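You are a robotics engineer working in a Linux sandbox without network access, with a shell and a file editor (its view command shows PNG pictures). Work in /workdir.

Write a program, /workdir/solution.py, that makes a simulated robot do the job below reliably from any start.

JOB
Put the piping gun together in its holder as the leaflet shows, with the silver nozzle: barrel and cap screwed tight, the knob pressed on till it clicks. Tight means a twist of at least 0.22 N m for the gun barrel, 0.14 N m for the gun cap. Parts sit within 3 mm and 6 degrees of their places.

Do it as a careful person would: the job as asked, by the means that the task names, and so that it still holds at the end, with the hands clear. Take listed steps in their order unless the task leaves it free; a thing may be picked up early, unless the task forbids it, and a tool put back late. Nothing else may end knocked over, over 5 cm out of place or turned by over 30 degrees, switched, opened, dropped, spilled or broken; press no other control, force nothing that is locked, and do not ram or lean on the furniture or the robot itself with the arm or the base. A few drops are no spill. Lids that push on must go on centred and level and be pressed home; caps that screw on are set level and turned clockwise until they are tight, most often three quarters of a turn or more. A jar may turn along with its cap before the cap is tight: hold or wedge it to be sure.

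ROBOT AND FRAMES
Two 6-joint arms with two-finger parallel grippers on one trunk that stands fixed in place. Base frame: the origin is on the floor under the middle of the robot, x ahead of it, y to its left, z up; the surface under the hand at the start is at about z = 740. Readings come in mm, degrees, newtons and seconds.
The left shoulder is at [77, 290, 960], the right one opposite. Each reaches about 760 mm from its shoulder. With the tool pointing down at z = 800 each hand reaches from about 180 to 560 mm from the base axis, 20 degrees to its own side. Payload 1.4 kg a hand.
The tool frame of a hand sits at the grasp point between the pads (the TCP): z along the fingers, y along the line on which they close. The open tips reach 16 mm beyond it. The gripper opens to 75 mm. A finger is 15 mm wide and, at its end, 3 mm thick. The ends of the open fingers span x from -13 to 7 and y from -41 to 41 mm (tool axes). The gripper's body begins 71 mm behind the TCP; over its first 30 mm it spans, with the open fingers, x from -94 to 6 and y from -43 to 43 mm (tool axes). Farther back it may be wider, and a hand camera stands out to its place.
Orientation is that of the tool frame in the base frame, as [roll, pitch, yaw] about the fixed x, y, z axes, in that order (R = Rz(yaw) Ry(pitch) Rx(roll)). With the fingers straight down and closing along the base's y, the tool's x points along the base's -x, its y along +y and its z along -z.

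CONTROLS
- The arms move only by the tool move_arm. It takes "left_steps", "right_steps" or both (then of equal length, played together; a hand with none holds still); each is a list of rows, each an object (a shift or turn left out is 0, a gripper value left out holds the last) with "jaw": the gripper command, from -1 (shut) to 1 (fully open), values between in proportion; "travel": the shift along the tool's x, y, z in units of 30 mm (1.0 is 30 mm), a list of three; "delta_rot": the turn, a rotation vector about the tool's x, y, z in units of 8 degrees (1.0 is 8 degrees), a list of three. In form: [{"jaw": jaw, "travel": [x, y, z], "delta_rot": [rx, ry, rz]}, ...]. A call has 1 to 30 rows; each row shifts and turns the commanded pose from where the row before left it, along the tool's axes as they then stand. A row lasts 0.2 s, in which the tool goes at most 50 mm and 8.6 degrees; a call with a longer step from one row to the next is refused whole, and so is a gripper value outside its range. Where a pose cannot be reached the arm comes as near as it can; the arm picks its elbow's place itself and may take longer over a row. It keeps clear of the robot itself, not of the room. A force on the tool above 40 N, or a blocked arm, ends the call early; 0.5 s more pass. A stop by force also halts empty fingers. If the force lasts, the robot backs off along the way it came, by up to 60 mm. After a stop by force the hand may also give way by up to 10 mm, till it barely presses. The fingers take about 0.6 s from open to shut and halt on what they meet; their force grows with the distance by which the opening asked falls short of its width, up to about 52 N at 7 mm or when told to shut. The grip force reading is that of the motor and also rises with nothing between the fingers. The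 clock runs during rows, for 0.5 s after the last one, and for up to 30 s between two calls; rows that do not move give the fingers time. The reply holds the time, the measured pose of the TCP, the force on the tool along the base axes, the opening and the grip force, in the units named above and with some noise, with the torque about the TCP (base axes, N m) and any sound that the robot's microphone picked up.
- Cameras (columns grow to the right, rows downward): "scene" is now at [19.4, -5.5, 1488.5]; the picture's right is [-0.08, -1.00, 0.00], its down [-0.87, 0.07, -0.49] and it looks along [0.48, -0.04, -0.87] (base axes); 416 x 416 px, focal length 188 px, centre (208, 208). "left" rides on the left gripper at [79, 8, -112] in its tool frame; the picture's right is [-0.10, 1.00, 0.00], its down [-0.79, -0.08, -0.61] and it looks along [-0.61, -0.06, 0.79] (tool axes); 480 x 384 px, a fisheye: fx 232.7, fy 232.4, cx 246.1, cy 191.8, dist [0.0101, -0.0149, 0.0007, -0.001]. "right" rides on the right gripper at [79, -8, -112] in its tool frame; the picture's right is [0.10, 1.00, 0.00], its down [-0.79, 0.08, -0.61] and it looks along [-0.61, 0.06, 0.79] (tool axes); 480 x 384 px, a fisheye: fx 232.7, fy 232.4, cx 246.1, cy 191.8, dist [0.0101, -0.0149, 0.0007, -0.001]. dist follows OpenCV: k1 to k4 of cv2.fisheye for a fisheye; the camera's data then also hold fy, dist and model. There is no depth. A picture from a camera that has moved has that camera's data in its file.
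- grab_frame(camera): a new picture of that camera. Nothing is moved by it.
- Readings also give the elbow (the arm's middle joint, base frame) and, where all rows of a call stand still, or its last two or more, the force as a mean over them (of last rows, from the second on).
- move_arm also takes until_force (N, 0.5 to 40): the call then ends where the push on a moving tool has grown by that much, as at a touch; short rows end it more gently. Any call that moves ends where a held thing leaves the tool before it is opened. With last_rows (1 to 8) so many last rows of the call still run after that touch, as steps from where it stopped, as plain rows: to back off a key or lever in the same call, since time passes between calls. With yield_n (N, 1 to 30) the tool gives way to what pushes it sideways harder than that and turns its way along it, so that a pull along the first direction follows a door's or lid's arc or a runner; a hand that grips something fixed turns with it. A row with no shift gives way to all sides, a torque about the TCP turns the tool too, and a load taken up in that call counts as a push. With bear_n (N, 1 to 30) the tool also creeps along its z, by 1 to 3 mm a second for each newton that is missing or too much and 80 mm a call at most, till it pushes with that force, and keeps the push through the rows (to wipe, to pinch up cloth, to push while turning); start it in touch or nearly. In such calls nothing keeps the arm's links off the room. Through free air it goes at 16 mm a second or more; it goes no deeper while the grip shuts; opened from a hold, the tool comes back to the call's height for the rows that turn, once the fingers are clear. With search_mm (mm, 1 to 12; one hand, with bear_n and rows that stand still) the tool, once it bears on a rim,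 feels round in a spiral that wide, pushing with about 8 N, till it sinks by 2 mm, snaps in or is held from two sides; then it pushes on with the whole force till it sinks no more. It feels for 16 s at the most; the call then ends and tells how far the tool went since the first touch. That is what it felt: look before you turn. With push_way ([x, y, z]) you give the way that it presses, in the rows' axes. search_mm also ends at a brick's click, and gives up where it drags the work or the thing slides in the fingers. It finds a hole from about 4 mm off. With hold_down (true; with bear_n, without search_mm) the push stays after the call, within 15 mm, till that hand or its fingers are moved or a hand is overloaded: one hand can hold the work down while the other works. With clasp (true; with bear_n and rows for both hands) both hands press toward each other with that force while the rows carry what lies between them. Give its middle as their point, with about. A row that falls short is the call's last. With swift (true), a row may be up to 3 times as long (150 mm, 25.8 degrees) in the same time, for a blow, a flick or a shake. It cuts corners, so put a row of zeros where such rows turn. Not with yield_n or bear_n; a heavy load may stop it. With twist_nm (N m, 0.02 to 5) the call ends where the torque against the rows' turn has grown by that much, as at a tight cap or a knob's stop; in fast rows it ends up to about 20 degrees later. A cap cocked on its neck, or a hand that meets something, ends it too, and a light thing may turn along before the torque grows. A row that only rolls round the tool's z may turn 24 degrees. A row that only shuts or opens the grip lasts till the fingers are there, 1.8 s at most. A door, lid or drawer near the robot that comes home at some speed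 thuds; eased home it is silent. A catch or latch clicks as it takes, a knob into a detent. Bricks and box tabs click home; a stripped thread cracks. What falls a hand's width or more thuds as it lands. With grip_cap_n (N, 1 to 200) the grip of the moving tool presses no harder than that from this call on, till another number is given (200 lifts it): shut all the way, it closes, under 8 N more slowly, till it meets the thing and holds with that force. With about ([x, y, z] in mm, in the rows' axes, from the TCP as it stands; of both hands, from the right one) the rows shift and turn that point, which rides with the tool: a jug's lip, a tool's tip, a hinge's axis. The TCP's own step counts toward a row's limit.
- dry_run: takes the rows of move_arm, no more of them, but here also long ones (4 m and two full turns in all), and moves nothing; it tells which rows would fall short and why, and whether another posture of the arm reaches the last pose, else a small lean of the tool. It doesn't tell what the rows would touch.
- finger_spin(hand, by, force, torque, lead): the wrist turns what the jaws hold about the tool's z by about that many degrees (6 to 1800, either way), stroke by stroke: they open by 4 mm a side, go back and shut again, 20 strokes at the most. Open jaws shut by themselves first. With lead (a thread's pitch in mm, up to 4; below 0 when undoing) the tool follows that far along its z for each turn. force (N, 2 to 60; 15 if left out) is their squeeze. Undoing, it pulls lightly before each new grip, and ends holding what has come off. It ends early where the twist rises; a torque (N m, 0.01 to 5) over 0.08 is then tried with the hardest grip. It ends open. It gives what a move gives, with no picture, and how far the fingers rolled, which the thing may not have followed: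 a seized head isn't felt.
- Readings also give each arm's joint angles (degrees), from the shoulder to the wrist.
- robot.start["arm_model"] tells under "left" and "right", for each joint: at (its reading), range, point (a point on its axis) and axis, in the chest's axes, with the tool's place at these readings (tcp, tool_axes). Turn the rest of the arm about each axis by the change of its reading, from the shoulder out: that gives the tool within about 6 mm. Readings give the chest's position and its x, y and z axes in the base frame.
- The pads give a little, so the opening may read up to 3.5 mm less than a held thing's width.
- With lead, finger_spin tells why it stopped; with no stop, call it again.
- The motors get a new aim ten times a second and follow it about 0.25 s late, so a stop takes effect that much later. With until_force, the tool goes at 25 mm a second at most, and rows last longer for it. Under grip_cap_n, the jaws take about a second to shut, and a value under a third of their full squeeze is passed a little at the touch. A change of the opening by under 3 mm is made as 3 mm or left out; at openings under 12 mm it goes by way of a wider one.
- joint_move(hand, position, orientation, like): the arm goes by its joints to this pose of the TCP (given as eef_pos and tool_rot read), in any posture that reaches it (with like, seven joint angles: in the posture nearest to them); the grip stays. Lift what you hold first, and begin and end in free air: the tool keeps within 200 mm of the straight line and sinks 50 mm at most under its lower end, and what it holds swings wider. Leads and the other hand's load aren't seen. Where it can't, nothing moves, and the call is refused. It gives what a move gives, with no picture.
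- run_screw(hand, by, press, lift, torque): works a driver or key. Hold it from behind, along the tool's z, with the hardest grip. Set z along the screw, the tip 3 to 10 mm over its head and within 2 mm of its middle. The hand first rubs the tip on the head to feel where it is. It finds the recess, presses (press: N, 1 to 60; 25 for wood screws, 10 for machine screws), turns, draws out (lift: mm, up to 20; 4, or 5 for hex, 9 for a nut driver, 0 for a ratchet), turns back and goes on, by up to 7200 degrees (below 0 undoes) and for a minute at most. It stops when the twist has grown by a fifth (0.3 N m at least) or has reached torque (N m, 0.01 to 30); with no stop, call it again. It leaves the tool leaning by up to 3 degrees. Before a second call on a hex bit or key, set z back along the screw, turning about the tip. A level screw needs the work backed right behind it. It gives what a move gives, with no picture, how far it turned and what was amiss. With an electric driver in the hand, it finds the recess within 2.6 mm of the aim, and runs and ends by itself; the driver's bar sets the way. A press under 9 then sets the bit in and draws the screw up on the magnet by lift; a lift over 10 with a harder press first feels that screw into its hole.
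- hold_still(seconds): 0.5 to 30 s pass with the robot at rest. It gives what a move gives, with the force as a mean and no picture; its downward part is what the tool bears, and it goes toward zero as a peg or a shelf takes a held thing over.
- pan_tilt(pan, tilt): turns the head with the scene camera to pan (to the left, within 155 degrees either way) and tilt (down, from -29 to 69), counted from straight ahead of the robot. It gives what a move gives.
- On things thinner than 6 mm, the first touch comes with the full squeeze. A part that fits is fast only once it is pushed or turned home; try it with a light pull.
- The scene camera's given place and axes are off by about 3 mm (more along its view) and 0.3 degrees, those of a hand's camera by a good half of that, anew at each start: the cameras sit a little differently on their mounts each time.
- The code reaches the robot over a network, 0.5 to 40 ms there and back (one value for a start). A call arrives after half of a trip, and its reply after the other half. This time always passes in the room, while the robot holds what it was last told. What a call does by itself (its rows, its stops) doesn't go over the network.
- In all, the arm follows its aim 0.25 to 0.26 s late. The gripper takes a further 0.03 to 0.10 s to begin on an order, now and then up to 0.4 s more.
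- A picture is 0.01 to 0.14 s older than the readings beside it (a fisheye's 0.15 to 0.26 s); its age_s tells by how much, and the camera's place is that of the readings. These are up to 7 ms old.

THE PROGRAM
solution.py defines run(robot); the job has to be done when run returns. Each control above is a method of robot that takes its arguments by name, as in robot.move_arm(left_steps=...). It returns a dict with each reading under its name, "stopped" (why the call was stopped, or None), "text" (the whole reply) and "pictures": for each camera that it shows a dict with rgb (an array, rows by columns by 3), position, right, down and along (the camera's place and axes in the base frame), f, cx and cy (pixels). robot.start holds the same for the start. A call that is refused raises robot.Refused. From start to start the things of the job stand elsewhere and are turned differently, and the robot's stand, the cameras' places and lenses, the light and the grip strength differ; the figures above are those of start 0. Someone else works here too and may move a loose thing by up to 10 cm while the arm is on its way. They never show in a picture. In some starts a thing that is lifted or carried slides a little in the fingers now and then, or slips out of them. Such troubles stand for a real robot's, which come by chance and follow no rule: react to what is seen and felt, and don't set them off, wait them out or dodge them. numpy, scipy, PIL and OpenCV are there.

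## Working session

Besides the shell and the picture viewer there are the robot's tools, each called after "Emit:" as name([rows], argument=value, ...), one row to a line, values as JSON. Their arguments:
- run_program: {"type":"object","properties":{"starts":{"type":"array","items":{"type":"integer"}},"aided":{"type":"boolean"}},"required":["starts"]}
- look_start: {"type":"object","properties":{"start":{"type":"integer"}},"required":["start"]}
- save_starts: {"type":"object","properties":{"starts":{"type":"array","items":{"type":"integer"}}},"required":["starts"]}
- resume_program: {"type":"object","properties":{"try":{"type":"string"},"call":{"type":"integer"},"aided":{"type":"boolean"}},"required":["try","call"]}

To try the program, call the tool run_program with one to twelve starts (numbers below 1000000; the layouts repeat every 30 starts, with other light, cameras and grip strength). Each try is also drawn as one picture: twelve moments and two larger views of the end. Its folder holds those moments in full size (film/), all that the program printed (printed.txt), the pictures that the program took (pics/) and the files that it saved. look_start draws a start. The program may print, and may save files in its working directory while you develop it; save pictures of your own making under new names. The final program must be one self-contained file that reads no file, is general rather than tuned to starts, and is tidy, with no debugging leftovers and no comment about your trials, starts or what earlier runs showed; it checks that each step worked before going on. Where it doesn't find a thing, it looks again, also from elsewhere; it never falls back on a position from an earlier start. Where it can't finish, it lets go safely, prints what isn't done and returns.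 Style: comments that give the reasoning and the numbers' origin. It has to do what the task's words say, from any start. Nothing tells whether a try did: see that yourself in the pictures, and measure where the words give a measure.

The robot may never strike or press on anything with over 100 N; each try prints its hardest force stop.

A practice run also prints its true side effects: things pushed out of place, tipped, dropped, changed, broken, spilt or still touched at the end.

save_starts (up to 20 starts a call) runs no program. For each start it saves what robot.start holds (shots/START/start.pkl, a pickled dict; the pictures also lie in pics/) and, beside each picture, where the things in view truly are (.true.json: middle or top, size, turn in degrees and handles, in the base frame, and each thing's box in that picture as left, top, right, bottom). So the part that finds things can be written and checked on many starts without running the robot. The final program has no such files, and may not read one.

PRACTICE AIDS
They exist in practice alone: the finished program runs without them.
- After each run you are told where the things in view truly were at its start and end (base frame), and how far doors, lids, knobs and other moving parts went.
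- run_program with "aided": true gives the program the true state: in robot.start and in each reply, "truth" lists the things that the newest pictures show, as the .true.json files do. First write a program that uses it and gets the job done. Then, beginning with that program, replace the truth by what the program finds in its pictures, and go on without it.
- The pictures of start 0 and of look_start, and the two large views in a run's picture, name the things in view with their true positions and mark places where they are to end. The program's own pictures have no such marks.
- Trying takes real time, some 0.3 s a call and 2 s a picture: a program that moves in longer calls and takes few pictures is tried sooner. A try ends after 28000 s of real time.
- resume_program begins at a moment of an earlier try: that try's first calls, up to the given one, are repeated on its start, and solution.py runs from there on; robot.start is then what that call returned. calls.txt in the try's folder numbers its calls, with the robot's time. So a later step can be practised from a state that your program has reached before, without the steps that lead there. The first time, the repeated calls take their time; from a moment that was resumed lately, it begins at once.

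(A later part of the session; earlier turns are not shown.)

```bash
cd /workdir && cat src/10_geometry.py src/20_kinematics.py src/30_shapes.py
```

```text
from dataclasses import dataclass
from functools import cache, cached_property

import cv2
import numpy as np
from scipy import ndimage
from scipy.spatial.transform import Rotation

X, Y, Z = np.eye(3)


# ---------------------------------------------------------------- rigid motions

def norm(v):
    return np.linalg.norm(v, axis=-1)


def unit(v):
    v = np.asarray(v, float)
    return v / (norm(v)[..., None] + 1e-12)


def wrap(angle, period=360):
    return (angle + period / 2) % period - period / 2


def shift(*p):
    """Pure translation(s), given as a vector or as x, y, z."""
    p = np.asarray(p[0] if len(p) == 1 else p, float)
    T = np.tile(np.eye(4), p.shape[:-1] + (1, 1))
    T[..., :3, 3] = p
    return T


def turn(axis, angle):
    """Rotation(s) about the coordinate axis 0, 1 or 2."""
    a = np.radians(angle)
    T = np.tile(np.eye(4), np.shape(a) + (1, 1))
    i, j = (axis + 1) % 3, (axis + 2) % 3
    T[..., i, i] = T[..., j, j] = np.cos(a)
    T[..., j, i], T[..., i, j] = np.sin(a), -np.sin(a)
    return T


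def frame(R, p=(0, 0, 0)):
    T = np.eye(4)
    T[:3, :3], T[:3, 3] = R, p
    return T


def inverse(T):
    out = np.array(T)
    out[..., :3, :3] = np.swapaxes(T[..., :3, :3], -1, -2)
    out[..., :3, 3] = -(T[..., :3, :3] * T[..., :3, 3:]).sum(-2)
    return out


def carry(T, points):
    """Points, given in the frame(s) T, in the outer frame."""
    points = np.asarray(points, float)
    if T.ndim > 2 and points.ndim > 1:
        return points @ np.swapaxes(T[..., :3, :3], -1, -2) + T[..., None, :3, 3]
    return (points @ T[:3, :3].T if T.ndim == 2 else T[..., :3, :3] @ points) + T[..., :3, 3]


def motion(x):
    """The motion with the shift x[:3] and the rotation vector x[3:]."""
    return frame(cv2.Rodrigues(np.radians(np.asarray(x[3:], float)))[0], x[:3])


def amounts(T):
    """The inverse of motion()."""
    return np.r_[T[:3, 3], Rotation.from_matrix(T[:3, :3]).as_rotvec(degrees=True)]


def adjoint(T):
    """Takes a small motion from the frame T into the outer frame."""
    A = np.zeros((6, 6))
    A[:3, :3] = A[3:, 3:] = T[:3, :3]
    A[:3, 3:] = np.radians(np.cross(T[:3, 3], T[:3, :3].T).T)
    return A


def swing(a, b):
    """The least rotation that takes the direction a to the direction b."""
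    c = np.cross(a, b)
    return motion(np.r_[0, 0, 0, unit(c) * np.degrees(np.arctan2(norm(c), np.dot(a, b)))])


def angle_between(a, b):
    return np.degrees(np.arccos(np.clip((unit(a) * unit(b)).sum(-1), -1, 1)))


def heading(v):
    return np.degrees(np.arctan2(v[..., 1], v[..., 0]))


def spread(*deviations):
    return np.diag(np.square(np.array(deviations, float)))


# ---------------------------------------------------------------- kinematics
# Lengths and ranges are those of robot.start["arm_model"]; its third joint is locked and left out.

SIDE = {"left": 1, "right": -1}
SHOULDER = np.array([60., 300., 960.])
OUTSET, UPPER_ARM, FOREARM, WRIST, HAND = 20, 264, (245, 0, 60), 74, (-44, 0, -166.3)
LOWEST = np.array([-148, -88, 25, -88, 2, -118.])    # elbow: 25, short of the stretched arm at 14
HIGHEST = np.array([173, 118, 175, 88, 178, 118.])
DOWN = turn(1, 180)                                  # tool with its fingers down, closing along y


def links(side, q):
    """The frames behind the six joints, and the tool's frame."""
    q = np.moveaxis(np.asarray(q, float), -1, 0)
    steps = (shift(SHOULDER * [1, side, 1]) @ turn(2, -side * q[0]),
             shift(OUTSET, 0, 0) @ turn(1, q[1]),
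             shift(0, 0, UPPER_ARM) @ turn(1, q[2] - 90),
             shift(FOREARM) @ turn(1, q[3] - 90),
             shift(0, 0, -WRIST) @ turn(0, side * (q[4] - 90)),
             turn(2, side * q[5]),
             shift(HAND) @ DOWN)
    frames = [steps[0]]
    for step in steps[1:]:
        frames.append(frames[-1] @ step)
    return frames


def forward(side, q):
    return links(side, q)[-1]


def jacobian(side, q, point):
    """Shift of the point (mm) and turn of the tool (degrees) for one degree of each joint."""
    frames = links(side, q)[:6]
    axes = np.stack([F[..., :3, k] * s for F, k, s in
                     zip(frames, (2, 1, 1, 1, 0, 2), (-side, 1, 1, 1, side, side))], -1)
    levers = np.stack([point - F[..., :3, 3] for F in frames], -1)
    return np.concatenate([np.radians(np.cross(axes, levers, axis=-2)), axes], -2)


def joint_angles(side, T):
    """Joint angles for the tool pose(s) T, elbow up; NaN where the arm is too short."""
    T = T @ DOWN @ shift(-np.array(HAND))
    w = T[..., :3, 3] - SHOULDER * [1, side, 1]
    azimuth = heading(w)
    R = turn(2, -azimuth) @ T
    pitch = np.arctan2(R[..., 0, 2], R[..., 2, 2])
    x = np.hypot(w[..., 0], w[..., 1]) + WRIST * np.sin(pitch) - OUTSET
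    z = w[..., 2] + WRIST * np.cos(pitch)
    a, b, c = UPPER_ARM, norm(FOREARM), np.hypot(x, z)
    with np.errstate(invalid="ignore"):
        lean = 90 - np.degrees(np.arctan2(z, x) + np.arccos((a * a + c * c - b * b) / (2 * a * c)))
        elbow = 180 - np.degrees(np.arccos((a * a + b * b - c * c) / (2 * a * b))
                                 - np.arctan2(FOREARM[2], FOREARM[0]))
    return np.stack([-side * azimuth, lean, elbow, wrap(np.degrees(pitch) + 180 - lean - elbow),
                     90 - side * np.degrees(np.arcsin(np.clip(R[..., 1, 2], -1, 1))),
                     side * np.degrees(np.arctan2(R[..., 1, 0], R[..., 1, 1]))], -1)


def joint_room(q):
    """Degrees left to the nearest joint limit."""
    return np.nan_to_num(np.minimum(q - LOWEST, HIGHEST - q).min(-1), nan=-99)


# ---------------------------------------------------------------- shapes of the things

class Shape:
    """What a camera sees of a thing (its edges), what it hides, and the room that it takes.

    lines: (from, to[, facing]); rings: (radius, z[, 1 or -1 if only its near or far half shows]);
    stripes: dark rings painted on the side; flanks: (r0, z0, r1, z1), outlines of a cone;
    inside: tells which points lie in the material; blocks: (centre, half size, is round).
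    """

    def __init__(self, inside, blocks, lines=(), rings=(), stripes=(), flanks=(), pitch=1.5):
        self.inside, self.blocks, self.flanks, self.pitch = inside, blocks, flanks, pitch
        rows = []
        for a, b, *facing in lines:
            a, b = np.array(a, float), np.array(b, float)
            for t in self.stations(norm(b - a)):
                rows.append([*(a + t * (b - a)), *unit(b - a), *(facing or [(0, 0, 0)])[0], 0])
        for dark, group in enumerate((rings, stripes)):
            for r, z, *half in group:
                for a in np.linspace(0, 2 * np.pi, int(2 * np.pi * r / pitch), endpoint=False):
                    out = np.array([np.cos(a), np.sin(a), 0])
                    rows.append([*(r * out + z * Z), *np.cross(Z, out), *out * sum(half), dark])
        self.rows = np.array(rows)

    def stations(self, length):
        return np.linspace(0, 1, max(2, int(length / self.pitch)) + 2)[1:-1]

    def edges(self, eye):
        """Points, directions and stripe marks of the edges that face the eye."""
        rows = [self.rows[((eye - self.rows[:, :3]) * self.rows[:, 6:9]).sum(1) >= 0]]
        for r0, z0, r1, z1 in self.flanks:
            c = (r0 + (r1 - r0) * (eye[2] - z0) / (z1 - z0)) / (np.hypot(*eye[:2]) + 1e-9)
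            for sign in (-1, 1) if abs(c) < 1 else ():
                a = np.arctan2(eye[1], eye[0]) + sign * np.arccos(c)
                out = np.array([np.cos(a), np.sin(a), 0])
                low, high = r0 * out + z0 * Z, r1 * out + z1 * Z
                rows.append([[*(low + t * (high - low)), *unit(high - low), 0, 0, 0, 0]
                             for t in self.stations(z1 - z0)])
        rows = np.vstack(rows)
        return rows[:, :3], rows[:, 3:6], rows[:, 9] > 0


def turned(profile, blocks, trim=None, **edges):
    """A round part from its (r, z) section; blocks are (radius, z from, z to)."""
    # The section is drawn at 4 cells a mm and shrunk by 0.5 mm, so an edge does not hide itself.
    grid = np.zeros((600, 140), np.uint8)
    cv2.fillPoly(grid, [np.round((np.array(profile) + [0, 2]) * 64).astype(np.int32)], 1, shift=4)
    grid = cv2.erode(grid, np.ones((5, 5), np.uint8), borderType=cv2.BORDER_REPLICATE) > 0

    def inside(P):
        i = np.clip((P[..., 2] * 4 + 8.5).astype(int), 0, 599)
        j = np.minimum((np.hypot(P[..., 0], P[..., 1]) * 4 + .5).astype(int), 139)
        return grid[i, j] & trim(P) if trim else grid[i, j]

    return Shape(inside, [((0, 0, (a + b) / 2), (r, r, (b - a) / 2), True) for r, a, b in blocks],
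                 **edges)


def rectangle(x, y):
    return np.array([(x, y), (-x, y), (-x, -y), (x, -y)])


def hexagon(across):
    a = np.radians(np.arange(0, 360, 60))
    return across / np.sqrt(3) * np.c_[np.cos(a), np.sin(a)]


def across_flats(P):
    x, y = np.abs(P[..., 0]), np.abs(P[..., 1])
    return np.maximum(2 * y, np.sqrt(3) * x + y)


def loop(corners, z):
    return [((*a, z), (*b, z)) for a, b in zip(corners, np.roll(corners, 1, 0))]


def posts(corners, z0, z1):
    return [((*a, z0), (*a, z1)) for a in corners]


def holder_shape():
    """A foot plate with two ears, two walls, and a top plate with a six-sided pocket and a hole."""
    def inside(P):
        x, y, z = np.abs(P[..., 0]), np.abs(P[..., 1]), P[..., 2]
        top = ((np.maximum(x, y) < 35.5) & (z > 43.4) & (z < 57.2) & (np.hypot(x, y) > 16.2)
               & ((z < 48.3) | (across_flats(P) > 51 + 2 * np.maximum(0, z - 55.1))))
        walls = (x < 33.2) & (y > 27.8) & (y < 34.2) & (z < 44)
        return top | walls | (z < 3.2) & ((x < 39.2) & (y < 44.2) | (x < 11.7) & (y < 66.5))

    lines = (loop(rectangle(36, 36), 57.7) + posts(rectangle(36, 36), 42.9, 57.7)
             + loop(hexagon(53.9), 57.7) + loop(hexagon(50), 55.6)
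             + posts(rectangle(33.7, 34.7), 3.7, 42.9) + posts(rectangle(33.7, 27.3), 3.7, 42.9))
    for s in (-1, 1):
        lines.append(((36 * s, -36, 42.9), (36 * s, 36, 42.9)))
        # Of a thin plate's two edges only the one that borders on the table is sharp.
        for a, b, out, thick in (((39.8 * s, -44.8), (39.8 * s, 44.8), s * X, 3.7),
                                 ((12.2, 44.8 * s), (39.8, 44.8 * s), s * Y, 3.7),
                                 ((-12.2, 44.8 * s), (-39.8, 44.8 * s), s * Y, 3.7),
                                 ((-12.2, 67 * s), (12.2, 67 * s), s * Y, 3),
                                 ((12.2, 44.8 * s), (12.2, 67 * s), X, 3),
                                 ((-12.2, 44.8 * s), (-12.2, 67 * s), -X, 3)):
            lines += [((*a, 0), (*b, 0), out), ((*a, thick), (*b, thick), -out)]
    return Shape(inside, [((0, 0, 29), (36, 36, 28.7), False), ((0, 0, 3), (40, 67, 4), False)],
                 lines, rings=[(15.7, 48.7), (15.7, 42.9)], pitch=2)


# Sizes in mm, from edge fits to the hand cameras' pictures. A part's z runs up its axis from its
# lower end, as it sits in the finished gun.
SHAPES = {
    "holder": holder_shape(),
    "collar": turned(
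        [(15, 0), (30, 0), (30, 22), (20.6, 22), (20.6, 4), (15, 4)], [(27, 0, 22)],
        trim=lambda P: across_flats(P) < 48,
        lines=loop(hexagon(49), 0) + loop(hexagon(49), 22) + posts(hexagon(49), 0, 22),
        rings=[(20.9, 22, 1), (20.5, 21.4, -1), (15, 4, 1), (15, 0, -1)]),
    "nozzle": turned(
        [(4.6, 0), (6.1, 0), (14.2, 31.1), (19.5, 31.1), (19.5, 32.8), (12.3, 32.8)],
        [(8, 0, 10), (11, 10, 20), (14, 20, 31), (19.5, 31, 33)],
        rings=[(19.5, 32.8), (19.5, 31.1, 1), (12.3, 32.8)], flanks=[(6.1, 0, 14.2, 31.1)]),
    "barrel": turned(
        [(0, 0), (20.1, 0), (20.1, 89.5), (0, 89.5)], [(20, 0, 90)],
        rings=[(19.3, 0, -1), (19.3, 89.5, -1), (20.1, 1.8, 1), (20.1, 19.8), (20.1, 77.5),
               (20.1, 87.3, 1), (13, 0), (18.9, 89.5)],
        stripes=[(20.1, z) for z in (30, 40, 50, 60, 70)], flanks=[(20.1, 1.8, 20.1, 87.3)]),
    "plunger": turned(
        [(0, 0), (17, 0), (17, 10.7), (6, 10.7), (6, 133.5), (0, 133.5)],
        [(17, 0, 11), (6, 11, 135)],
        rings=[(17, 0), (17, 10.7), (17, 4.7), (17, 8.2), (4.7, 133.5, -1)],
        flanks=[(17, 0, 17, 10.7), (6, 10.7, 6, 133)]),
    "cap": turned(
        [(21, 0), (25.9, 0), (25.9, 16), (23.9, 17.3), (6.5, 17.3), (6.5, 15), (21, 15)],
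        [(26, 0, 18)],
        rings=[(25.9, 0), (23.9, 17.3, -1), (6.5, 17.3)], flanks=[(25.9, 0, 25.9, 16)]),
    "sleeve": turned(
        [(6.5, 0), (11.3, 0), (11.3, 21.6), (7, 21.6), (6.5, 20.8)], [(11.5, 0, 22)],
        rings=[(11.3, 0), (11.3, 21.6), (7, 21.6, 1), (6.5, 20.8, -1)],
        flanks=[(11.3, 0, 11.3, 21.6)], pitch=1),
    "knob": turned(
        [(0, 0), (12.3, 0), (12.3, 9.2), (16.9, 9.2), (16.9, 19.1), (14, 22.2), (0, 22.2)],
        [(12.5, 0, 9), (17, 9, 23)],
        rings=[(12.3, 0), (16.9, 9.2), (16.9, 19.1), (14, 22.2)],
        flanks=[(16.9, 9.2, 16.9, 19.1), (12.3, 0, 12.3, 9.2)], pitch=1),
}
```

```bash
cd /workdir && cat src/40_camera.py src/50_arm.py
```

```text
# ---------------------------------------------------------------- pictures

# Corners of one finger in the tool's frame, y counted outward from its pad.
FINGER = np.array([(7, 0, 16), (7, 3, 16), (-2, 0, 16), (-2, 3, 16), (7, 7, -15), (7, 24, -54),
                   (7, 24, -70), (7, 0, -70), (-62, 0, -64), (-62, 24, -64), (-19, 0, -3)], float)
SIGHT_STEPS = np.cumsum(np.linspace(1, 3.5, 60))     # mm along a line of sight, to test what hides
END_FOR_END = shift(0, 0, 90) @ turn(1, 180)         # turns the barrel round where it lies


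def camera_pose(data):
    axes = np.c_[data["right"], data["down"], data["along"]]
    return frame(Rotation.from_matrix(axes).as_matrix(), data["position"])


@dataclass
class Fit:
    pose: np.ndarray
    information: np.ndarray      # of a small motion in the thing's own frame
    score: float                 # share of the expected edges that were found, 0 to 1


class Picture:
    def __init__(self, data):
        self.rgb = data["rgb"].astype(np.float32)
        self.pose = camera_pose(data)
        self.dist = data.get("dist")
        self.focal = np.array([data["f"], data.get("fy", data["f"])])
        self.centre = np.array([data["cx"], data["cy"]]) - .5    # counted from pixel centres
        self.usable = np.zeros(self.rgb.shape[:2], np.uint8)
        self.usable[3:-3, 3:-3] = 1
        if self.dist is not None:                                # a fisheye's corners are black
            v, u = np.indices(self.usable.shape)
            self.usable[np.hypot(u - self.centre[0], v - self.centre[1]) > 238] = 0

    def bent(self, angle):
        # Beyond the lens's field (1.4 rad) the polynomial would fold back into the picture.
        return np.polyval([*self.dist[::-1], 1], np.minimum(angle, 1.4) ** 2)

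    def pixels(self, points):
        P = carry(inverse(self.pose), points)
        if self.dist is None:
            return P[..., :2] / np.maximum(P[..., 2:], 1e-6) * self.focal + self.centre
        r = np.hypot(P[..., 0], P[..., 1]) + 1e-9
        angle = np.arctan2(r, P[..., 2])
        return P[..., :2] * (angle * self.bent(angle) / r)[..., None] * self.focal + self.centre

    def rays(self, uv):
        m = (np.asarray(uv, float) - self.centre) / self.focal
        if self.dist is None:
            ahead = np.ones_like(m[..., :1])
        else:
            angle = d = norm(m)[..., None] + 1e-9
            for _ in range(5):
                angle = d / self.bent(angle)
            m, ahead = m / d * np.sin(angle), np.cos(angle)
        return unit(np.concatenate([m, ahead], -1)) @ self.pose[:3, :3].T

    def on_level(self, uv, z):
        """The points at the height z that these pixels show."""
        d, eye = self.rays(uv), self.pose[:3, 3]
        return eye + d * ((z - eye[2]) / np.minimum(d[..., 2], -1e-3))[..., None]

    def colours(self, uv):
        return cv2.remap(self.rgb, uv.astype(np.float32), None, cv2.INTER_CUBIC,
                         borderMode=cv2.BORDER_REPLICATE)

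    @staticmethod
    def lookup(image, uv):
        i = np.clip(np.round(uv).astype(int), 0, np.array(image.shape[1::-1]) - 1)
        return image[i[..., 1], i[..., 0]]

    def hide_fingers(self, tool, width):
        hand = np.zeros_like(self.usable)
        hand[262:] = 1                                           # the gripper's body
        for side in (-1, 1):
            P = (FINGER + Y * width / 2) * [1, side, 1]
            P = np.vstack([(P[:, None] * t + P * (1 - t)).reshape(-1, 3) for t in (.25, .5)])
            outline = cv2.convexHull(np.round(self.pixels(carry(tool, P))).astype(np.int32))
            cv2.fillConvexPoly(hand, outline, 1)
        self.usable[cv2.dilate(hand, np.ones((7, 7), np.uint8)) > 0] = 0

    def in_sight(self, name, pose, others):
        """The edges of a thing that neither it, the fingers nor the others (name: pose) hide."""
        shape, eye = SHAPES[name], carry(inverse(pose), self.pose[:3, 3])
        P, D, stripe = shape.edges(eye)
        keep = np.flatnonzero(self.lookup(self.usable, self.pixels(carry(pose, P))))
        sight = P[keep, None] + unit(eye - P[keep])[:, None] * SIGHT_STEPS[:, None]
        hidden = shape.inside(sight).any(1)
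        for other, place in others.items():
            if other != name and norm(place[:3, 3] - pose[:3, 3]) < 260:
                hidden |= SHAPES[other].inside(carry(inverse(place) @ pose, sight)).any(1)
        keep = keep[~hidden]
        return P[keep], D[keep], stripe[keep]

    def traced(self, pose, P, D):
        """Pixels, directions and normals of edges in the picture."""
        uv = self.pixels(carry(pose, P))
        along = unit(self.pixels(carry(pose, P + .2 * D)) - uv)
        return uv, along, along[..., ::-1] * [1, -1]

    @cached_property
    def grain(self):
        """Each pixel's edge direction as a tensor, faded out under 3 grey levels a pixel (noise)."""
        smooth = cv2.GaussianBlur(self.rgb, (0, 0), 1.2)
        gx, gy = cv2.Sobel(smooth, -1, 1, 0) / 8, cv2.Sobel(smooth, -1, 0, 1) / 8
        G = np.dstack([(gx * gx).mean(-1), (gx * gy).mean(-1), (gy * gy).mean(-1)])
        return G * (self.usable / (G[..., 0] + G[..., 2] + 9))[..., None]

    def best_of(self, name, poses, others):
        """(Merit, pose) of the one among like poses whose edges lie best along the picture's."""
        middle = poses[len(poses) // 2]
        P, D, stripe = self.in_sight(name, middle, others)
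        P, D = P[~stripe], D[~stripe]
        if len(P) < 12:
            return -1, middle
        P, D = P[::len(P) // 120 + 1], D[::len(P) // 120 + 1]
        nx, ny = self.traced(middle, P, D)[2].T
        # Less 0.35 of the edge strength, so that clutter of all directions scores next to nothing.
        merit = (self.lookup(self.grain, self.pixels(carry(poses, P)))
                 * np.c_[nx * nx - .35, 2 * nx * ny, ny * ny - .35]).sum(-1).mean(-1)
        return merit.max(), poses[merit.argmax()]

    def nearest_edges(self, uv, along, normal, stripe, reach):
        """Offset along its normal, and weight, of the edge (or dark line) next to each point."""
        s = np.arange(-reach - 2, reach + 2.01, .5)
        across = uv[:, None] + normal[:, None] * s[:, None]
        c = sum(self.colours(across + k * along[:, None]) for k in (-1, 0, 1)) / 3
        step = np.sqrt(np.square(c[:, 4:-2] - c[:, 2:-4]).mean(-1))
        valley = np.minimum(c[:, 6:], c[:, :-6]).mean(-1) - c[:, 3:-3].mean(-1)
        strength, s = np.where(stripe[:, None], valley, step), s[4:-4]
        a, b, c = strength[:, :-2], strength[:, 1:-1], strength[:, 2:]
        merit = ((b >= a) & (b > c)) * np.sqrt(np.maximum(b, 0)) * np.exp(-(s / reach) ** 2)
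        at = np.arange(len(uv)), merit.argmax(1)
        a, b, c = a[at], b[at], c[at]
        weight = np.clip((b - 3) / 10, 0, 1) * (merit[at] > 0)
        peak = s[at[1]] + .25 * (a - c) / np.minimum(a - 2 * b + c, -1e-6)
        return np.where(weight > 0, peak, 0), weight

    def fit(self, name, guess, doubt, others, start=None, reaches=(6, 4, 3, 2, 2, 1.5)):
        """Moves a thing's edges onto the picture's; doubt is the covariance of the guess."""
        pose, prior = guess if start is None else start, np.linalg.inv(doubt)
        nudges = np.array([motion(x) for x in np.eye(6) * .02])
        for reach in reaches:
            P, D, stripe = self.in_sight(name, pose, others)
            if len(P) < 12:
                return Fit(guess, np.zeros((6, 6)), 0.)
            uv, along, normal = self.traced(pose, P, D)
            offset, weight = self.nearest_edges(uv, along, normal, stripe, reach)
            J = ((self.pixels(carry(pose @ nudges, P)) - uv) * normal).sum(-1).T / .02
            pull, x = prior @ amounts(inverse(guess) @ pose), np.zeros(6)
            for scale in reach * np.array([1, .6, .4, .3]):      # stray edges count less and less
                w = weight / (1 + ((offset - J @ x) / scale) ** 2) ** 2
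                information = J.T * w @ J
                x = np.linalg.solve(information + prior, J.T @ (w * offset) - pull)
            pose = pose @ motion(x)
        return Fit(pose, information, float(np.mean(weight * (np.abs(offset - J @ x) < .8))))

    def barrel_reversed(self, pose, others):
        """Tells the barrel's ends apart: it has a line 20 mm from its top, none 20 from its foot."""
        found = []
        for end in (pose, pose @ END_FOR_END):
            P, D, stripe = self.in_sight("barrel", end, others)
            last = stripe & (P[:, 2] > 65)
            if last.sum() < 8:
                return None
            weight = self.nearest_edges(*self.traced(end, P[last], D[last]), stripe[last], 1.5)[1]
            found.append(weight.mean())
        return found[1] > found[0] if abs(found[1] - found[0]) > .2 else None


# ---------------------------------------------------------------- one arm

# By joint. STIFFNESS (N m a degree) is the slope of torque over lag in a push; LAG (degrees) is what
# a joint trails its aim by for friction and play; a gap under FINE moves the tool by under 0.25 mm.
STIFFNESS = np.radians([80, 80, 80, 10, 10, 10])
LAG = np.array([.25, .42, .3, .25, .28, .25])
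FINE = np.array([.03, .035, .04, .06, .08, .15])
# What the motors do not see: give under the hand's weight (degrees a mm of lever), and gear play.
SAG = np.array([0, .11, 0, .44, .6, 0]) / 100
PLAY = np.array([.13, .03, .02, 0, .05, .06])
PINCH = np.array([1., 0., 9.])       # middle of the pads' bearing area, in the tool's frame


class Trouble(Exception):
    """A step did not work."""


class Calibration:
    """Where the hand truly is for given joint angles: a Kalman filter fed with views of the holder.

    Its state: the joints' zero errors, their errors that change from posture to posture, the
    shoulder's misplacement and the hand camera's.
    """
    DRIFT = np.array([.05, .04, .04, .08, .08, .06])

    def __init__(self, side, mount):
        self.side, self.mount, self.shoulder = side, mount, shift(SHOULDER * [1, side, 1])
        self.state = np.zeros(24)
        self.state[[1, 16]] = .5, -.8          # the arm's root leans under its weight
        self.doubt = spread(.5, .5, .5, 3, 1, 4, *self.DRIFT, 12, 8, 4, .4, .5, .3,
                            1.5, 1.5, 1.5, .15, .15, .15)

    def allow_for(self, holder, doubt):
        """All is measured from the holder, so an error in its place is one more of the shoulder."""
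        A = adjoint(inverse(self.shoulder) @ holder)
        self.doubt[12:18, 12:18] += A @ doubt @ A.T

    def age(self, travel):
        keep = np.ones(24)
        keep[6:12] = np.exp(-travel / 12)      # 12 degrees on, the posture counts as a new one
        self.state *= keep
        self.doubt *= np.outer(keep, keep)
        self.doubt[6:12, 6:12] += spread(*self.DRIFT) * (1 - keep[6] ** 2)

    def root(self):
        return self.shoulder @ motion(self.state[12:18]) @ inverse(self.shoulder)

    def errors(self, q):
        weight = carry(forward(self.side, q), (-40, 0, -90))     # the hand's centre of mass
        levers = -np.degrees(jacobian(self.side, q, weight)[..., 2, :])
        return self.state[:6] + self.state[6:12] + SAG * levers

    def links(self, q):
        root = self.root()
        return [root @ F for F in links(self.side, q + self.errors(q))]

    def tool(self, q):
        return self.links(q)[-1]

    def angles(self, tool):
        q = joint_angles(self.side, inverse(self.root()) @ tool)
        return q - self.errors(q - self.state[:6])

    def lens(self):
        return self.mount @ motion(self.state[18:])

    def camera(self, q):
        """The camera's pose, and how it shifts and turns, in its own axes, with the state."""
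        q = q + self.errors(q)
        T = forward(self.side, q) @ self.lens()
        J = np.kron(np.eye(2), T[:3, :3].T) @ jacobian(self.side, q, T[:3, 3])
        return self.root() @ T, np.hstack([J, J, adjoint(inverse(T) @ self.shoulder), np.eye(6)])

    def camera_doubt(self, q):
        J = self.camera(q)[1]
        return J @ self.doubt @ J.T + spread(.15, .15, .15, .03, .03, .03)

    def learn(self, q, camera, information):
        noise = np.linalg.inv(information + 1e-4 * np.eye(6)) + spread(.15, .15, .15, .03, .03, .03)
        before = self.state.copy()
        for _ in range(3):
            T, J = self.camera(q)
            gain = self.doubt @ J.T @ np.linalg.inv(J @ self.doubt @ J.T + noise)
            self.state = before + gain @ (amounts(inverse(T) @ camera) + J @ (self.state - before))
        self.doubt -= gain @ J @ self.doubt


class Arm:
    def __init__(self, robot, name):
        self.robot, self.name, self.side = robot, name, SIDE[name]
        self.reply = robot.start
        self.motors = joint_angles(self.side, self.read_pose())
        self.q, self.aim = self.motors.copy(), self.motors.copy()
        self.aim_known = False
        self.model = Calibration(self.side, inverse(self.read_pose())
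                                 @ camera_pose(robot.start["pictures"][name]))
        self.holds, self.held = None, None     # the part in the fingers, its pose in the tool's frame

    def reading(self, what):
        return self.reply[f"{self.name}_{what}"]

    def read_pose(self):
        R = Rotation.from_euler("xyz", self.reading("tool_rot"), degrees=True).as_matrix()
        return frame(R, self.reading("eef_pos"))

    def take_in(self, pose):
        """The pose is read finer than the joints are, so the angles are worked out from it."""
        self.motors = joint_angles(self.side, pose)
        q = np.clip(self.q, self.motors - PLAY, self.motors + PLAY)
        self.model.age(np.abs(q - self.q).max())
        self.q = q

    @property
    def tool(self):
        return self.model.tool(self.q)

    @property
    def width(self):
        return self.reading("width")

    @property
    def load(self):
        """The pose of the held part."""
        return self.tool @ self.held

    def play(self, aims, width=None, **options):
        """Sends joint aims as rows. Rows count from the last aim, so that is kept track of."""
        for first in range(0, len(aims), 30):
            T = forward(self.side, np.vstack([self.aim, aims[first:first + 30]]))
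            steps = [amounts(step) for step in inverse(T[:-1]) @ T[1:]]
            rows = [{"travel": list(x[:3] / 30), "delta_rot": list(x[3:] / 8)} for x in steps]
            if width is not None:
                for row, w in zip(rows, np.broadcast_to(width, len(aims))[first:]):
                    row["jaw"] = float(np.clip(w / 37.5 - 1, -1, 1))
            self.reply = self.robot.move_arm(**{f"{self.name}_steps": rows}, **options)
            self.take_in(self.read_pose())
            self.aim = np.array(aims[first:first + 30][-1])
            if self.reply["stopped"]:
                self.aim, self.aim_known = self.motors.copy(), False
                raise Trouble(self.reply["stopped"])

    def anchor(self):
        """In free air: sets the aim outright, at the start and after a stop has shifted it."""
        if not self.aim_known:
            self.aim = self.motors.copy()
            self.reply = self.robot.joint_move(
                hand=self.name, position=self.reading("eef_pos"),
                orientation=self.reading("tool_rot"), like=self.reading("joint angles"))
            self.take_in(self.read_pose())
            self.aim_known = True

    def glide(self, stops, speed=40, width=None):
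        """Goes through joint postures, easing in and out of each; speed in mm (and 1/5 degree) a row."""
        aims, here, lag = [], self.q, self.aim - self.q
        for stop in stops:
            T = forward(self.side, np.linspace(here, stop, 9))
            steps = np.array([amounts(step) for step in inverse(T[:-1]) @ T[1:]])
            size = 8 * max(norm(steps[:, :3]).max(), 5.5 * norm(steps[:, 3:]).max())
            count = int(np.ceil(size / speed * np.pi / 2 + 1e-6))
            lag = np.where(np.abs(stop - here) > FINE, LAG * np.sign(stop - here), lag)
            first = aims[-1] if aims else self.aim
            aims += [first + (stop + lag - first) * (1 - np.cos(np.pi * k / count)) / 2
                     for k in range(1, count + 1)]
            here = stop
        self.play(aims + aims[-1:], width)

    def slide(self, tool, speed=20, width=None):
        """Goes straight to a pose near by."""
        here = self.tool
        x = amounts(inverse(here) @ tool)
        count = int(np.ceil(max(norm(x[:3]), 5.5 * norm(x[3:]), 1) / speed * np.pi / 2))
        ease = (1 - np.cos(np.linspace(0, np.pi, count + 1))) / 2
        self.follow(np.array([here @ motion(x * s) for s in ease[1:]]), width)

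    def follow(self, tools, width=None, extra=0):
        """One row for each pose, each joint led by its lag."""
        path = self.model.angles(tools)
        if joint_room(path).min() < -1:
            raise Trouble("the way is out of the arm's reach")
        aims, here, lag = [], self.q, np.clip(self.aim - self.q, -LAG, LAG)
        for q in path:
            lag = np.clip(lag + 4 * (q - here), -LAG, LAG)
            aims.append(q + lag + extra)
            here = q
        self.play(aims + aims[-1:], None if width is None else
                  np.r_[np.broadcast_to(width, len(aims)), np.ravel(width)[-1]])

    def miss(self, tool, point):
        """By how much a point of the tool falls short of where that pose would have it."""
        return carry(tool, point) - carry(self.tool, point)

    def nudge(self, tool):
        """One correction toward a pose. A joint that stuck keeps its lag and gets the gap on top."""
        want = self.model.angles(tool)
        if joint_room(want) < -1:
            raise Trouble("the pose is out of the arm's reach")
        way = np.sign(want - self.q)
        lag = way * np.clip(way * (self.aim - self.q), .7 * LAG, 4 * LAG)
        aim = np.where(np.abs(want - self.q) > FINE, want + lag, self.aim)
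        self.play([(self.aim + aim) / 2, aim])

    def settle(self, tool, point=PINCH, within=.5, height=1.5, tries=7):
        for _ in range(tries):
            miss = self.miss(tool, point)
            if norm(miss[:2]) < within and abs(miss[2]) < height:
                break
            self.nudge(tool)
        return norm(self.miss(tool, point))

    def give(self, force, point, torque=(0, 0, 0)):
        """The joint offsets with which the soft arm exerts a force (N) and a torque (N m)."""
        J = jacobian(self.side, self.q, carry(forward(self.side, self.q), point))
        return (np.degrees(J[:3].T @ force) / 1000 + J[3:].T @ torque) / STIFFNESS

    def effort(self, point):
        """The force and the torque about a point of the tool that the joints' offsets exert."""
        J = jacobian(self.side, self.q, carry(forward(self.side, self.q), point))
        J[:3] = np.degrees(J[:3]) / 1000
        return np.linalg.solve(J.T, STIFFNESS * (self.aim - self.motors))

    def set_fingers(self, width, **options):
        self.play([self.aim] * 3, width, **options)

    def look(self):
        picture = Picture(self.robot.grab_frame(camera=self.name)["pictures"][self.name])
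        self.take_in(picture.pose @ inverse(self.model.mount))
        picture.pose = self.model.camera(self.q)[0]
        picture.hide_fingers(picture.pose @ inverse(self.model.mount), self.width)
        return picture
```

```bash
cd /workdir && cat src/60_survey.py src/70_bench.py
```

```text
# ---------------------------------------------------------------- finding things by colour

TABLE = 740.
MAP_ORIGIN, MAP_CELL, MAP_SIZE = np.array([0., -800.]), 4., (250, 400)   # what the arms can sweep
TINT = {"holder": "dark", "collar": "pink", "nozzle": "grey", "barrel": "white",
        "plunger": "white", "cap": "pink", "sleeve": "green", "knob": "pink"}
# A lying part rests on two rims: their radii and the z of each.
RIMS = {"collar": (24.5, 0, 24.5, 22), "nozzle": (6.1, 0, 19.5, 31.1), "barrel": (20, 0, 20, 90),
        "plunger": (17, 0, 6, 133), "cap": (25.9, 0, 25.9, 17), "sleeve": (11.3, 0, 11.3, 22),
        "knob": (12.3, 0, 16.9, 9.2)}


def ramp(value, low, high):
    return np.clip((value - low) / (high - low), 0, 1)


def map_cells():
    return MAP_ORIGIN + MAP_CELL * np.moveaxis(np.indices(MAP_SIZE), 0, -1)


def length_of(name):
    return max(centre[2] + half[2] for centre, half, _ in SHAPES[name].blocks)


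def middle_of(name, pose):
    return carry(pose, Z * length_of(name) / 2)


def hull_points(block):
    centre, (x, y, z), is_round = block
    corners = hexagon(2 * x * .93) if is_round else rectangle(x, y)
    return np.vstack([np.c_[corners, np.full(len(corners), s * z)] for s in (-1, 1)]) + centre


def resting_poses(name, step):
    """The ways in which a thing can rest on the table, with its middle over the origin."""
    if name == "holder":
        ways = [turn(2, a) for a in range(0, 180, step)]
    else:
        r0, z0, r1, z1 = RIMS[name]
        lying = shift(0, 0, r0 * np.cos(np.arctan2(r1 - r0, z1 - z0))) @ turn(
            1, 90 - np.degrees(np.arctan2(r1 - r0, z1 - z0)))
        ways = [np.eye(4)] + [turn(2, a) @ lying for a in range(0, 360, step)]
        if name != "plunger":
            ways.append(shift(0, 0, length_of(name)) @ turn(1, 180))
    return [shift(*-middle_of(name, T)[:2], TABLE) @ T for T in ways]


@cache
def skin(name):
    """Points all over a thing's surface; the nozzle's cone is left out, for it mirrors the table."""
    grid = np.moveaxis(np.mgrid[-42:43:1.5, -69:70:1.5, -.8:137:1.5], 0, -1)
    solid = SHAPES[name].inside(grid)
    points = grid[solid & ~ndimage.binary_erosion(solid)]
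    return points[points[:, 2] > 24] if name == "nozzle" else points


class Colours:
    """A picture's colours as ratios to the table's, which takes out the light's and the lens's cast."""

    def __init__(self, picture):
        self.picture = picture
        self.zoom = 2 if picture.dist is None else .35           # makes a pixel about 2 mm
        cells = map_cells()
        self.cell_pixels = self.pixels(np.dstack([cells, np.full(MAP_SIZE, TABLE)]))
        usable, rgb = (cv2.resize(image, None, fx=self.zoom, fy=self.zoom,
                                  interpolation=cv2.INTER_LINEAR if self.zoom > 1 else cv2.INTER_AREA)
                       for image in (picture.usable, picture.rgb))
        self.seen = usable > 0
        near = Picture.lookup(self.seen, self.cell_pixels) & (
            norm((cells - (420, 0)) / (220, 330)) < 1)           # table for the most part
        rgb = (rgb + 4) / np.median(Picture.lookup(rgb + 4, self.cell_pixels[near]), 0)
        logs, wide = np.log(rgb), np.log(cv2.GaussianBlur(rgb, (0, 0), 3))
        light, red, blue = logs.mean(-1), logs[..., 0] - logs[..., 1], logs[..., 2] - logs[..., 1]
        # Against the blue-grey table, whose own ratios scatter by 0.02 and stay the same in shadow,
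        # pink has red 0.5 and blue 0.1, green red -0.4, wood and gold blue -0.4 or less, and white,
        # steel and the holder red - blue 0.1 to 0.15. A black hole takes the hue of its rim.
        plain = ramp(red, .25, .15) * ramp(red, -.12, -.02) * ramp(blue, -.25, -.15)
        plain_rim = ramp(norm(wide - wide.mean(-1, keepdims=True)), .25, .15)
        grey = plain * ramp(red - blue, .03, .11)
        self.light = light
        self.maps = {
            "table": ramp(np.hypot(red, blue), .085, .04) * ramp(light, -.7, -.45) * ramp(light, .35, .2),
            "pink": ramp(red, .12, .36) * ramp(blue, -.06, .02),
            "green": ramp(red, -.05, -.22),
            "white": grey * ramp(light, -.55, -.25),
            "dark": np.maximum(plain * ramp(light, -.3, -.5), plain_rim * ramp(light, -1, -1.2)),
            "grey": plain_rim * np.maximum(grey, ramp(light, -.5, -.8))}

    def pixels(self, points):
        return (self.picture.pixels(points) + .5) * self.zoom - .5

    def on_level(self, uv, z):
        return self.picture.on_level((uv + .5) / self.zoom - .5, z)

    def outline(self, name, pose, margin):
        mask = np.zeros(self.seen.shape, np.uint8)
        for centre, half, is_round in SHAPES[name].blocks:
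            uv = self.pixels(carry(pose, hull_points((centre, np.add(half, margin), is_round))))
            cv2.fillConvexPoly(mask, cv2.convexHull(np.round(uv).astype(np.int32)), 1)
        return mask > 0

    def table_top(self):
        """Of the map's cells: those within the table's edges, and those of them that are covered."""
        bare = (Picture.lookup(self.maps["table"], self.cell_pixels) > .5).astype(np.uint8)
        bare = cv2.morphologyEx(bare, cv2.MORPH_OPEN, np.ones((3, 3), np.uint8))
        _, labels, stats, _ = cv2.connectedComponentsWithStats(bare)
        if len(stats) < 2:
            raise Trouble("the table is not in sight")
        largest = (labels == 1 + stats[1:, cv2.CC_STAT_AREA].argmax()).astype(np.uint8)
        top = cv2.fillConvexPoly(np.zeros_like(bare), cv2.convexHull(cv2.findNonZero(largest)), 1)
        top = ndimage.binary_erosion(top, iterations=2)
        return top, top & (bare == 0)

    def keep_to(self, cells):
        """Leaves out all that lies off these cells of the map."""
        v, u = np.indices(self.seen.shape)
        index = (self.on_level(np.dstack([u, v]), TABLE)[..., :2] - MAP_ORIGIN) / MAP_CELL
        self.seen &= Picture.lookup(cells, index[..., ::-1])

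    def match(self, name, pose, tint, reach=12):
        """Slides a thing's outline over its colour: the best overlap (Dice's, 0 to 1) and its pose."""
        uv = self.pixels(carry(pose, skin(name)))
        corner = np.floor(uv.min(0)).astype(int) - 5
        size = np.ceil(uv.max(0)).astype(int) + 6 - corner
        if size.max() > 250:
            return 0., pose
        shape = np.zeros(size[::-1], np.float32)
        shape[tuple(np.round(uv - corner).astype(int).T[::-1])] = 1
        shape = cv2.morphologyEx(shape, cv2.MORPH_CLOSE, np.ones((2, 2)))
        around = cv2.dilate(shape, np.ones((9, 9)))
        shape = cv2.GaussianBlur(shape, (0, 0), 1)
        colour, seen = (cv2.warpAffine(image, np.c_[np.eye(2), reach - corner], tuple(size + 2 * reach))
                        for image in (tint, self.seen.astype(np.float32)))
        # What is out of sight counts as half a miss.
        both, theirs, ours = (cv2.matchTemplate(a, b, cv2.TM_CCORR) for a, b in (
            (colour, shape), (colour * colour, around), (.5 + .5 * seen, shape * shape)))
        overlap = 2 * both / (theirs + ours)
        moved = np.array(np.unravel_index(overlap.argmax(), overlap.shape))[::-1] - reach
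        middle = carry(pose, skin(name).mean(0))
        return float(overlap.max()), shift(
            self.on_level(self.pixels(middle) + moved, middle[2]) - middle) @ pose

    def hollow(self, pose, inner, outer, z):
        """How much darker an upright thing is at one radius than at another, from 0 to 1."""
        a, b = (Picture.lookup(self.light, self.pixels(carry(pose, np.c_[
            hexagon(r * np.sqrt(3)), np.full(6, z)]))).mean() for r in (inner, outer))
        return ramp(b - a, .05, .35)

    def candidates(self, name):
        """(Likeness, pose) of a thing at each patch of its colour, the best first."""
        tint = (self.maps[TINT[name]] * self.seen).astype(np.float32)
        centre, (radius, _, _), _ = max(SHAPES[name].blocks, key=lambda block: block[1][0])
        glow = cv2.GaussianBlur(tint, (0, 0), radius / 3)
        v, u = np.nonzero((glow == cv2.dilate(glow, np.ones((15, 15)))) & (glow > .2))
        found = []
        for k in np.argsort(-glow[v, u])[:14]:
            tries = []
            for way in resting_poses(name, 15 if name in ("holder", "barrel", "plunger") else 45):
                bulk = carry(way, centre)
                pose = shift(self.on_level(np.array([u[k], v[k]]), bulk[2]) - bulk) @ way
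                score, pose = self.match(name, pose, tint)
                # Parts are laid out standing, the barrel lying; another way takes better proof.
                if (way[2, 2] > .9) == (name == "barrel"):
                    score *= .7
                elif name in ("collar", "nozzle"):
                    score *= .5 + .5 * self.hollow(pose, *((9, 23, 22) if name == "collar" else (3, 16, 33)))
                elif name == "cap":
                    score *= 1 - .5 * self.hollow(pose, 12, 21, 17)
                tries.append((score, pose))
            found.append(max(tries, key=lambda item: item[0]))
        return sorted((item for item in found if item[0] > .3), key=lambda item: -item[0])

    def assign(self, names, holder):
        """name: its candidates, less those that another thing explains better."""
        left, done = {}, {}
        for name in names:                   # what lies far from the holder is more likely the mill's
            found = [(score * (1 - .3 * ramp(norm(pose[:2, 3] - holder[:2, 3]), 350, 550)), pose)
                     for score, pose in self.candidates(name)]
            left[name] = sorted(found, key=lambda item: -item[0])
        while any(left.values()):
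            name = max(left, key=lambda n: left[n][0][0] if left[n] else 0)
            done[name] = left.pop(name)
            taken = self.outline(name, done[name][0][1], 2)
            left = {n: [c for c in found if Picture.lookup(
                taken, self.pixels(carry(c[1], skin(n)))).mean() < .5] for n, found in left.items()}
        return done


# ---------------------------------------------------------------- free space

# Balls (x, y, z, radius) in the tool's frame. A finger's y counts outward from its pad.
FINGER_BALLS = np.array([(6, 1.5, 15, 1.5), (-1, 1.5, 15, 1.5), (3, 2, 6, 4), (-7, 2, 5, 4),
                         (1, 3, -6, 6), (-14, 3, -6, 6), (-1, 5, -22, 8), (-23, 5, -22, 9),
                         (-5, 11, -48, 13), (-26, 11, -46, 13), (-46, 11, -56, 13)], float)
BODY_BALLS = np.array([(x, y, -87, 18) for x in (-78, -55, -33, -10) for y in (-27, 0, 27)]
                      + [(-44, 0, z, 47) for z in (-125, -165, -205)]
                      + [(20, 0, -130, 22), (52, 0, -128, 20)], float)
CAMERA_RADIUS, LINK_RADIUS = 24, 45
MAST = (shift(0, 0, 1120), (40, 40, 380), True)      # carries the head


class Bench:
    """Where things are: the known ones by name and pose, all else as two maps of covered ground."""

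    def __init__(self):
        self.places = {}
        self.open_cells = None       # cells of the map on which a part may lie
        self.clutter = []            # (distance to the nearest covered cell, height)

    def map_clutter(self, low, tall):
        self.low, self.tall = low, tall
        # The nozzle block and the mill's small parts are some 40 mm high, the leaflets 270.
        self.clutter = [(ndimage.distance_transform_edt(~cells) * MAP_CELL, TABLE + height)
                        for cells, height in ((low, 42), (tall, 270)) if cells.any()]

    def distances(self, points):
        """name: the distance of each point from that thing."""
        found = {"table": points[..., 2] - TABLE}
        index = (points[..., 1::-1] - MAP_ORIGIN[::-1]) / MAP_CELL
        for k, (aside, top) in enumerate(self.clutter):
            found[k] = np.hypot(Picture.lookup(aside, index), np.maximum(points[..., 2] - top, 0))
        blocks = [(name, pose @ shift(centre), half, is_round) for name, pose in self.places.items()
                  for centre, half, is_round in SHAPES[name].blocks]
        for name, pose, half, is_round in blocks + [("mast", *MAST)]:
            P = np.abs(carry(inverse(pose), points))
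            if is_round:
                P[..., 0], P[..., 1] = np.hypot(P[..., 0], P[..., 1]), 0
            found[name] = np.minimum(found.get(name, np.inf), norm(np.maximum(P - half, 0)))
        return found

    def room(self, arm, q, width, near=(), load=None):
        """The arm's clearance in each posture. Fingers and load may touch the things in near."""
        frames = arm.model.links(q)
        close = [(FINGER_BALLS + [0, width / 2, 0, 0]) * [1, s, 1, 1] for s in (-1, 1)]
        if load is not None:
            name, held = load
            for centre, (r, _, h), _ in SHAPES[name].blocks:
                for z in np.linspace(-h, h, int(h / 10) + 2):
                    ring = np.c_[hexagon(r * np.sqrt(3)), np.full(6, z)] + centre
                    close.append(np.c_[carry(held, ring), np.full(6, 2)])
        close = np.vstack(close)
        balls = np.vstack([close, BODY_BALLS, [*carry(arm.model.mount, -10 * Z), CAMERA_RADIUS]])
        forearm = carry(frames[2], np.linspace(.4, 1, 3)[:, None] * FOREARM)
        points = np.concatenate([carry(frames[-1], balls[:, :3]), forearm], -2)
        radii = np.r_[balls[:, 3], [LINK_RADIUS] * 3]
        return np.min([(d - radii)[..., len(close) * (name in near):].min(-1)
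                       for name, d in self.distances(points).items()], 0)

    def costs(self, arm, tools, rise, width, near=(), load=None, least=2):
        """How awkward it is to work at each of these poses, coming down by rise; inf if impossible."""
        q = np.array([arm.model.angles(shift(0, 0, z) @ tools)
                      for z in np.linspace(0, rise, int(np.ceil(rise / 30)) + 1)])
        reach, cost = joint_room(q).min(0), np.full(len(tools), np.inf)
        ok = reach > 3
        if ok.any():
            q = q[:, ok]
            room = self.room(arm, q, width, near, load).min(0)
            cost[ok] = np.where(room < least, np.inf,
                                2 * ramp(reach[ok], 18, 3) ** 2 + 4 * ramp(room, least + 22, least) ** 2
                                + (q[0, :, 5] / 90) ** 2 + ((q[0, :, 4] - 90) / 45) ** 2
                                + ramp(q[0, :, 0], 30, 70))      # reaching across the robot's middle
        return cost

    def route(self, arm, goal, width):
        """Postures that lead to the goal with 25 mm to spare, or as much as its ends have."""
        load = (arm.holds, arm.held) if arm.holds else None
        ends = np.array([arm.q, goal])
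        ends_at, ends_room = arm.model.tool(ends)[:, :3, 3], self.room(arm, ends, width, load=load)

        def is_free(q, margin):
            away = norm(arm.model.tool(q)[..., None, :3, 3] - ends_at)
            need = np.minimum((np.minimum(ends_room, margin) - 1 + .25 * away).min(-1), margin)
            return (self.room(arm, q, width, load=load) >= need) & (joint_room(q) > 0)

        def leg(a, b):
            return np.linspace(a, b, int(np.abs(b - a).max() / 2) + 2)

        rng = np.random.default_rng(0)
        for margin in (25, 12):
            if is_free(leg(*ends), margin).all():
                return [goal]
            # Detours: raise the arm, by its shoulder and elbow mostly, at one or two places.
            t = np.sort(rng.uniform(-.1, 1.1, (400, 2, 1)), 1)
            detour = rng.uniform(0, 1, (400, 1, 1)) * (
                rng.normal(0, 1, (400, 2, 6)) * (10, 10, 12, 18, 12, 12) + (0, -18, -8, 0, 0, 0))
            vias = ends[0] + t * (goal - ends[0]) + detour
            vias[:200, 1] = vias[:200, 0] = vias[:200].mean(1)
            vias = vias[is_free(vias, margin + 8).all(1)]
            paths = np.concatenate([np.broadcast_to(ends[0], (len(vias), 1, 6)), vias,
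                                    np.broadcast_to(goal, (len(vias), 1, 6))], 1)
            lengths = norm(np.diff(paths, axis=1) * (1, 1, 1, .6, .5, .3)).sum(1)
            for path in paths[np.argsort(lengths)[:120]]:
                if all(is_free(leg(a, b), margin).all() for a, b in zip(path, path[1:])):
                    return [b for a, b in zip(path, path[1:]) if np.any(a != b)]
        raise Trouble("no free way for the arm")
```

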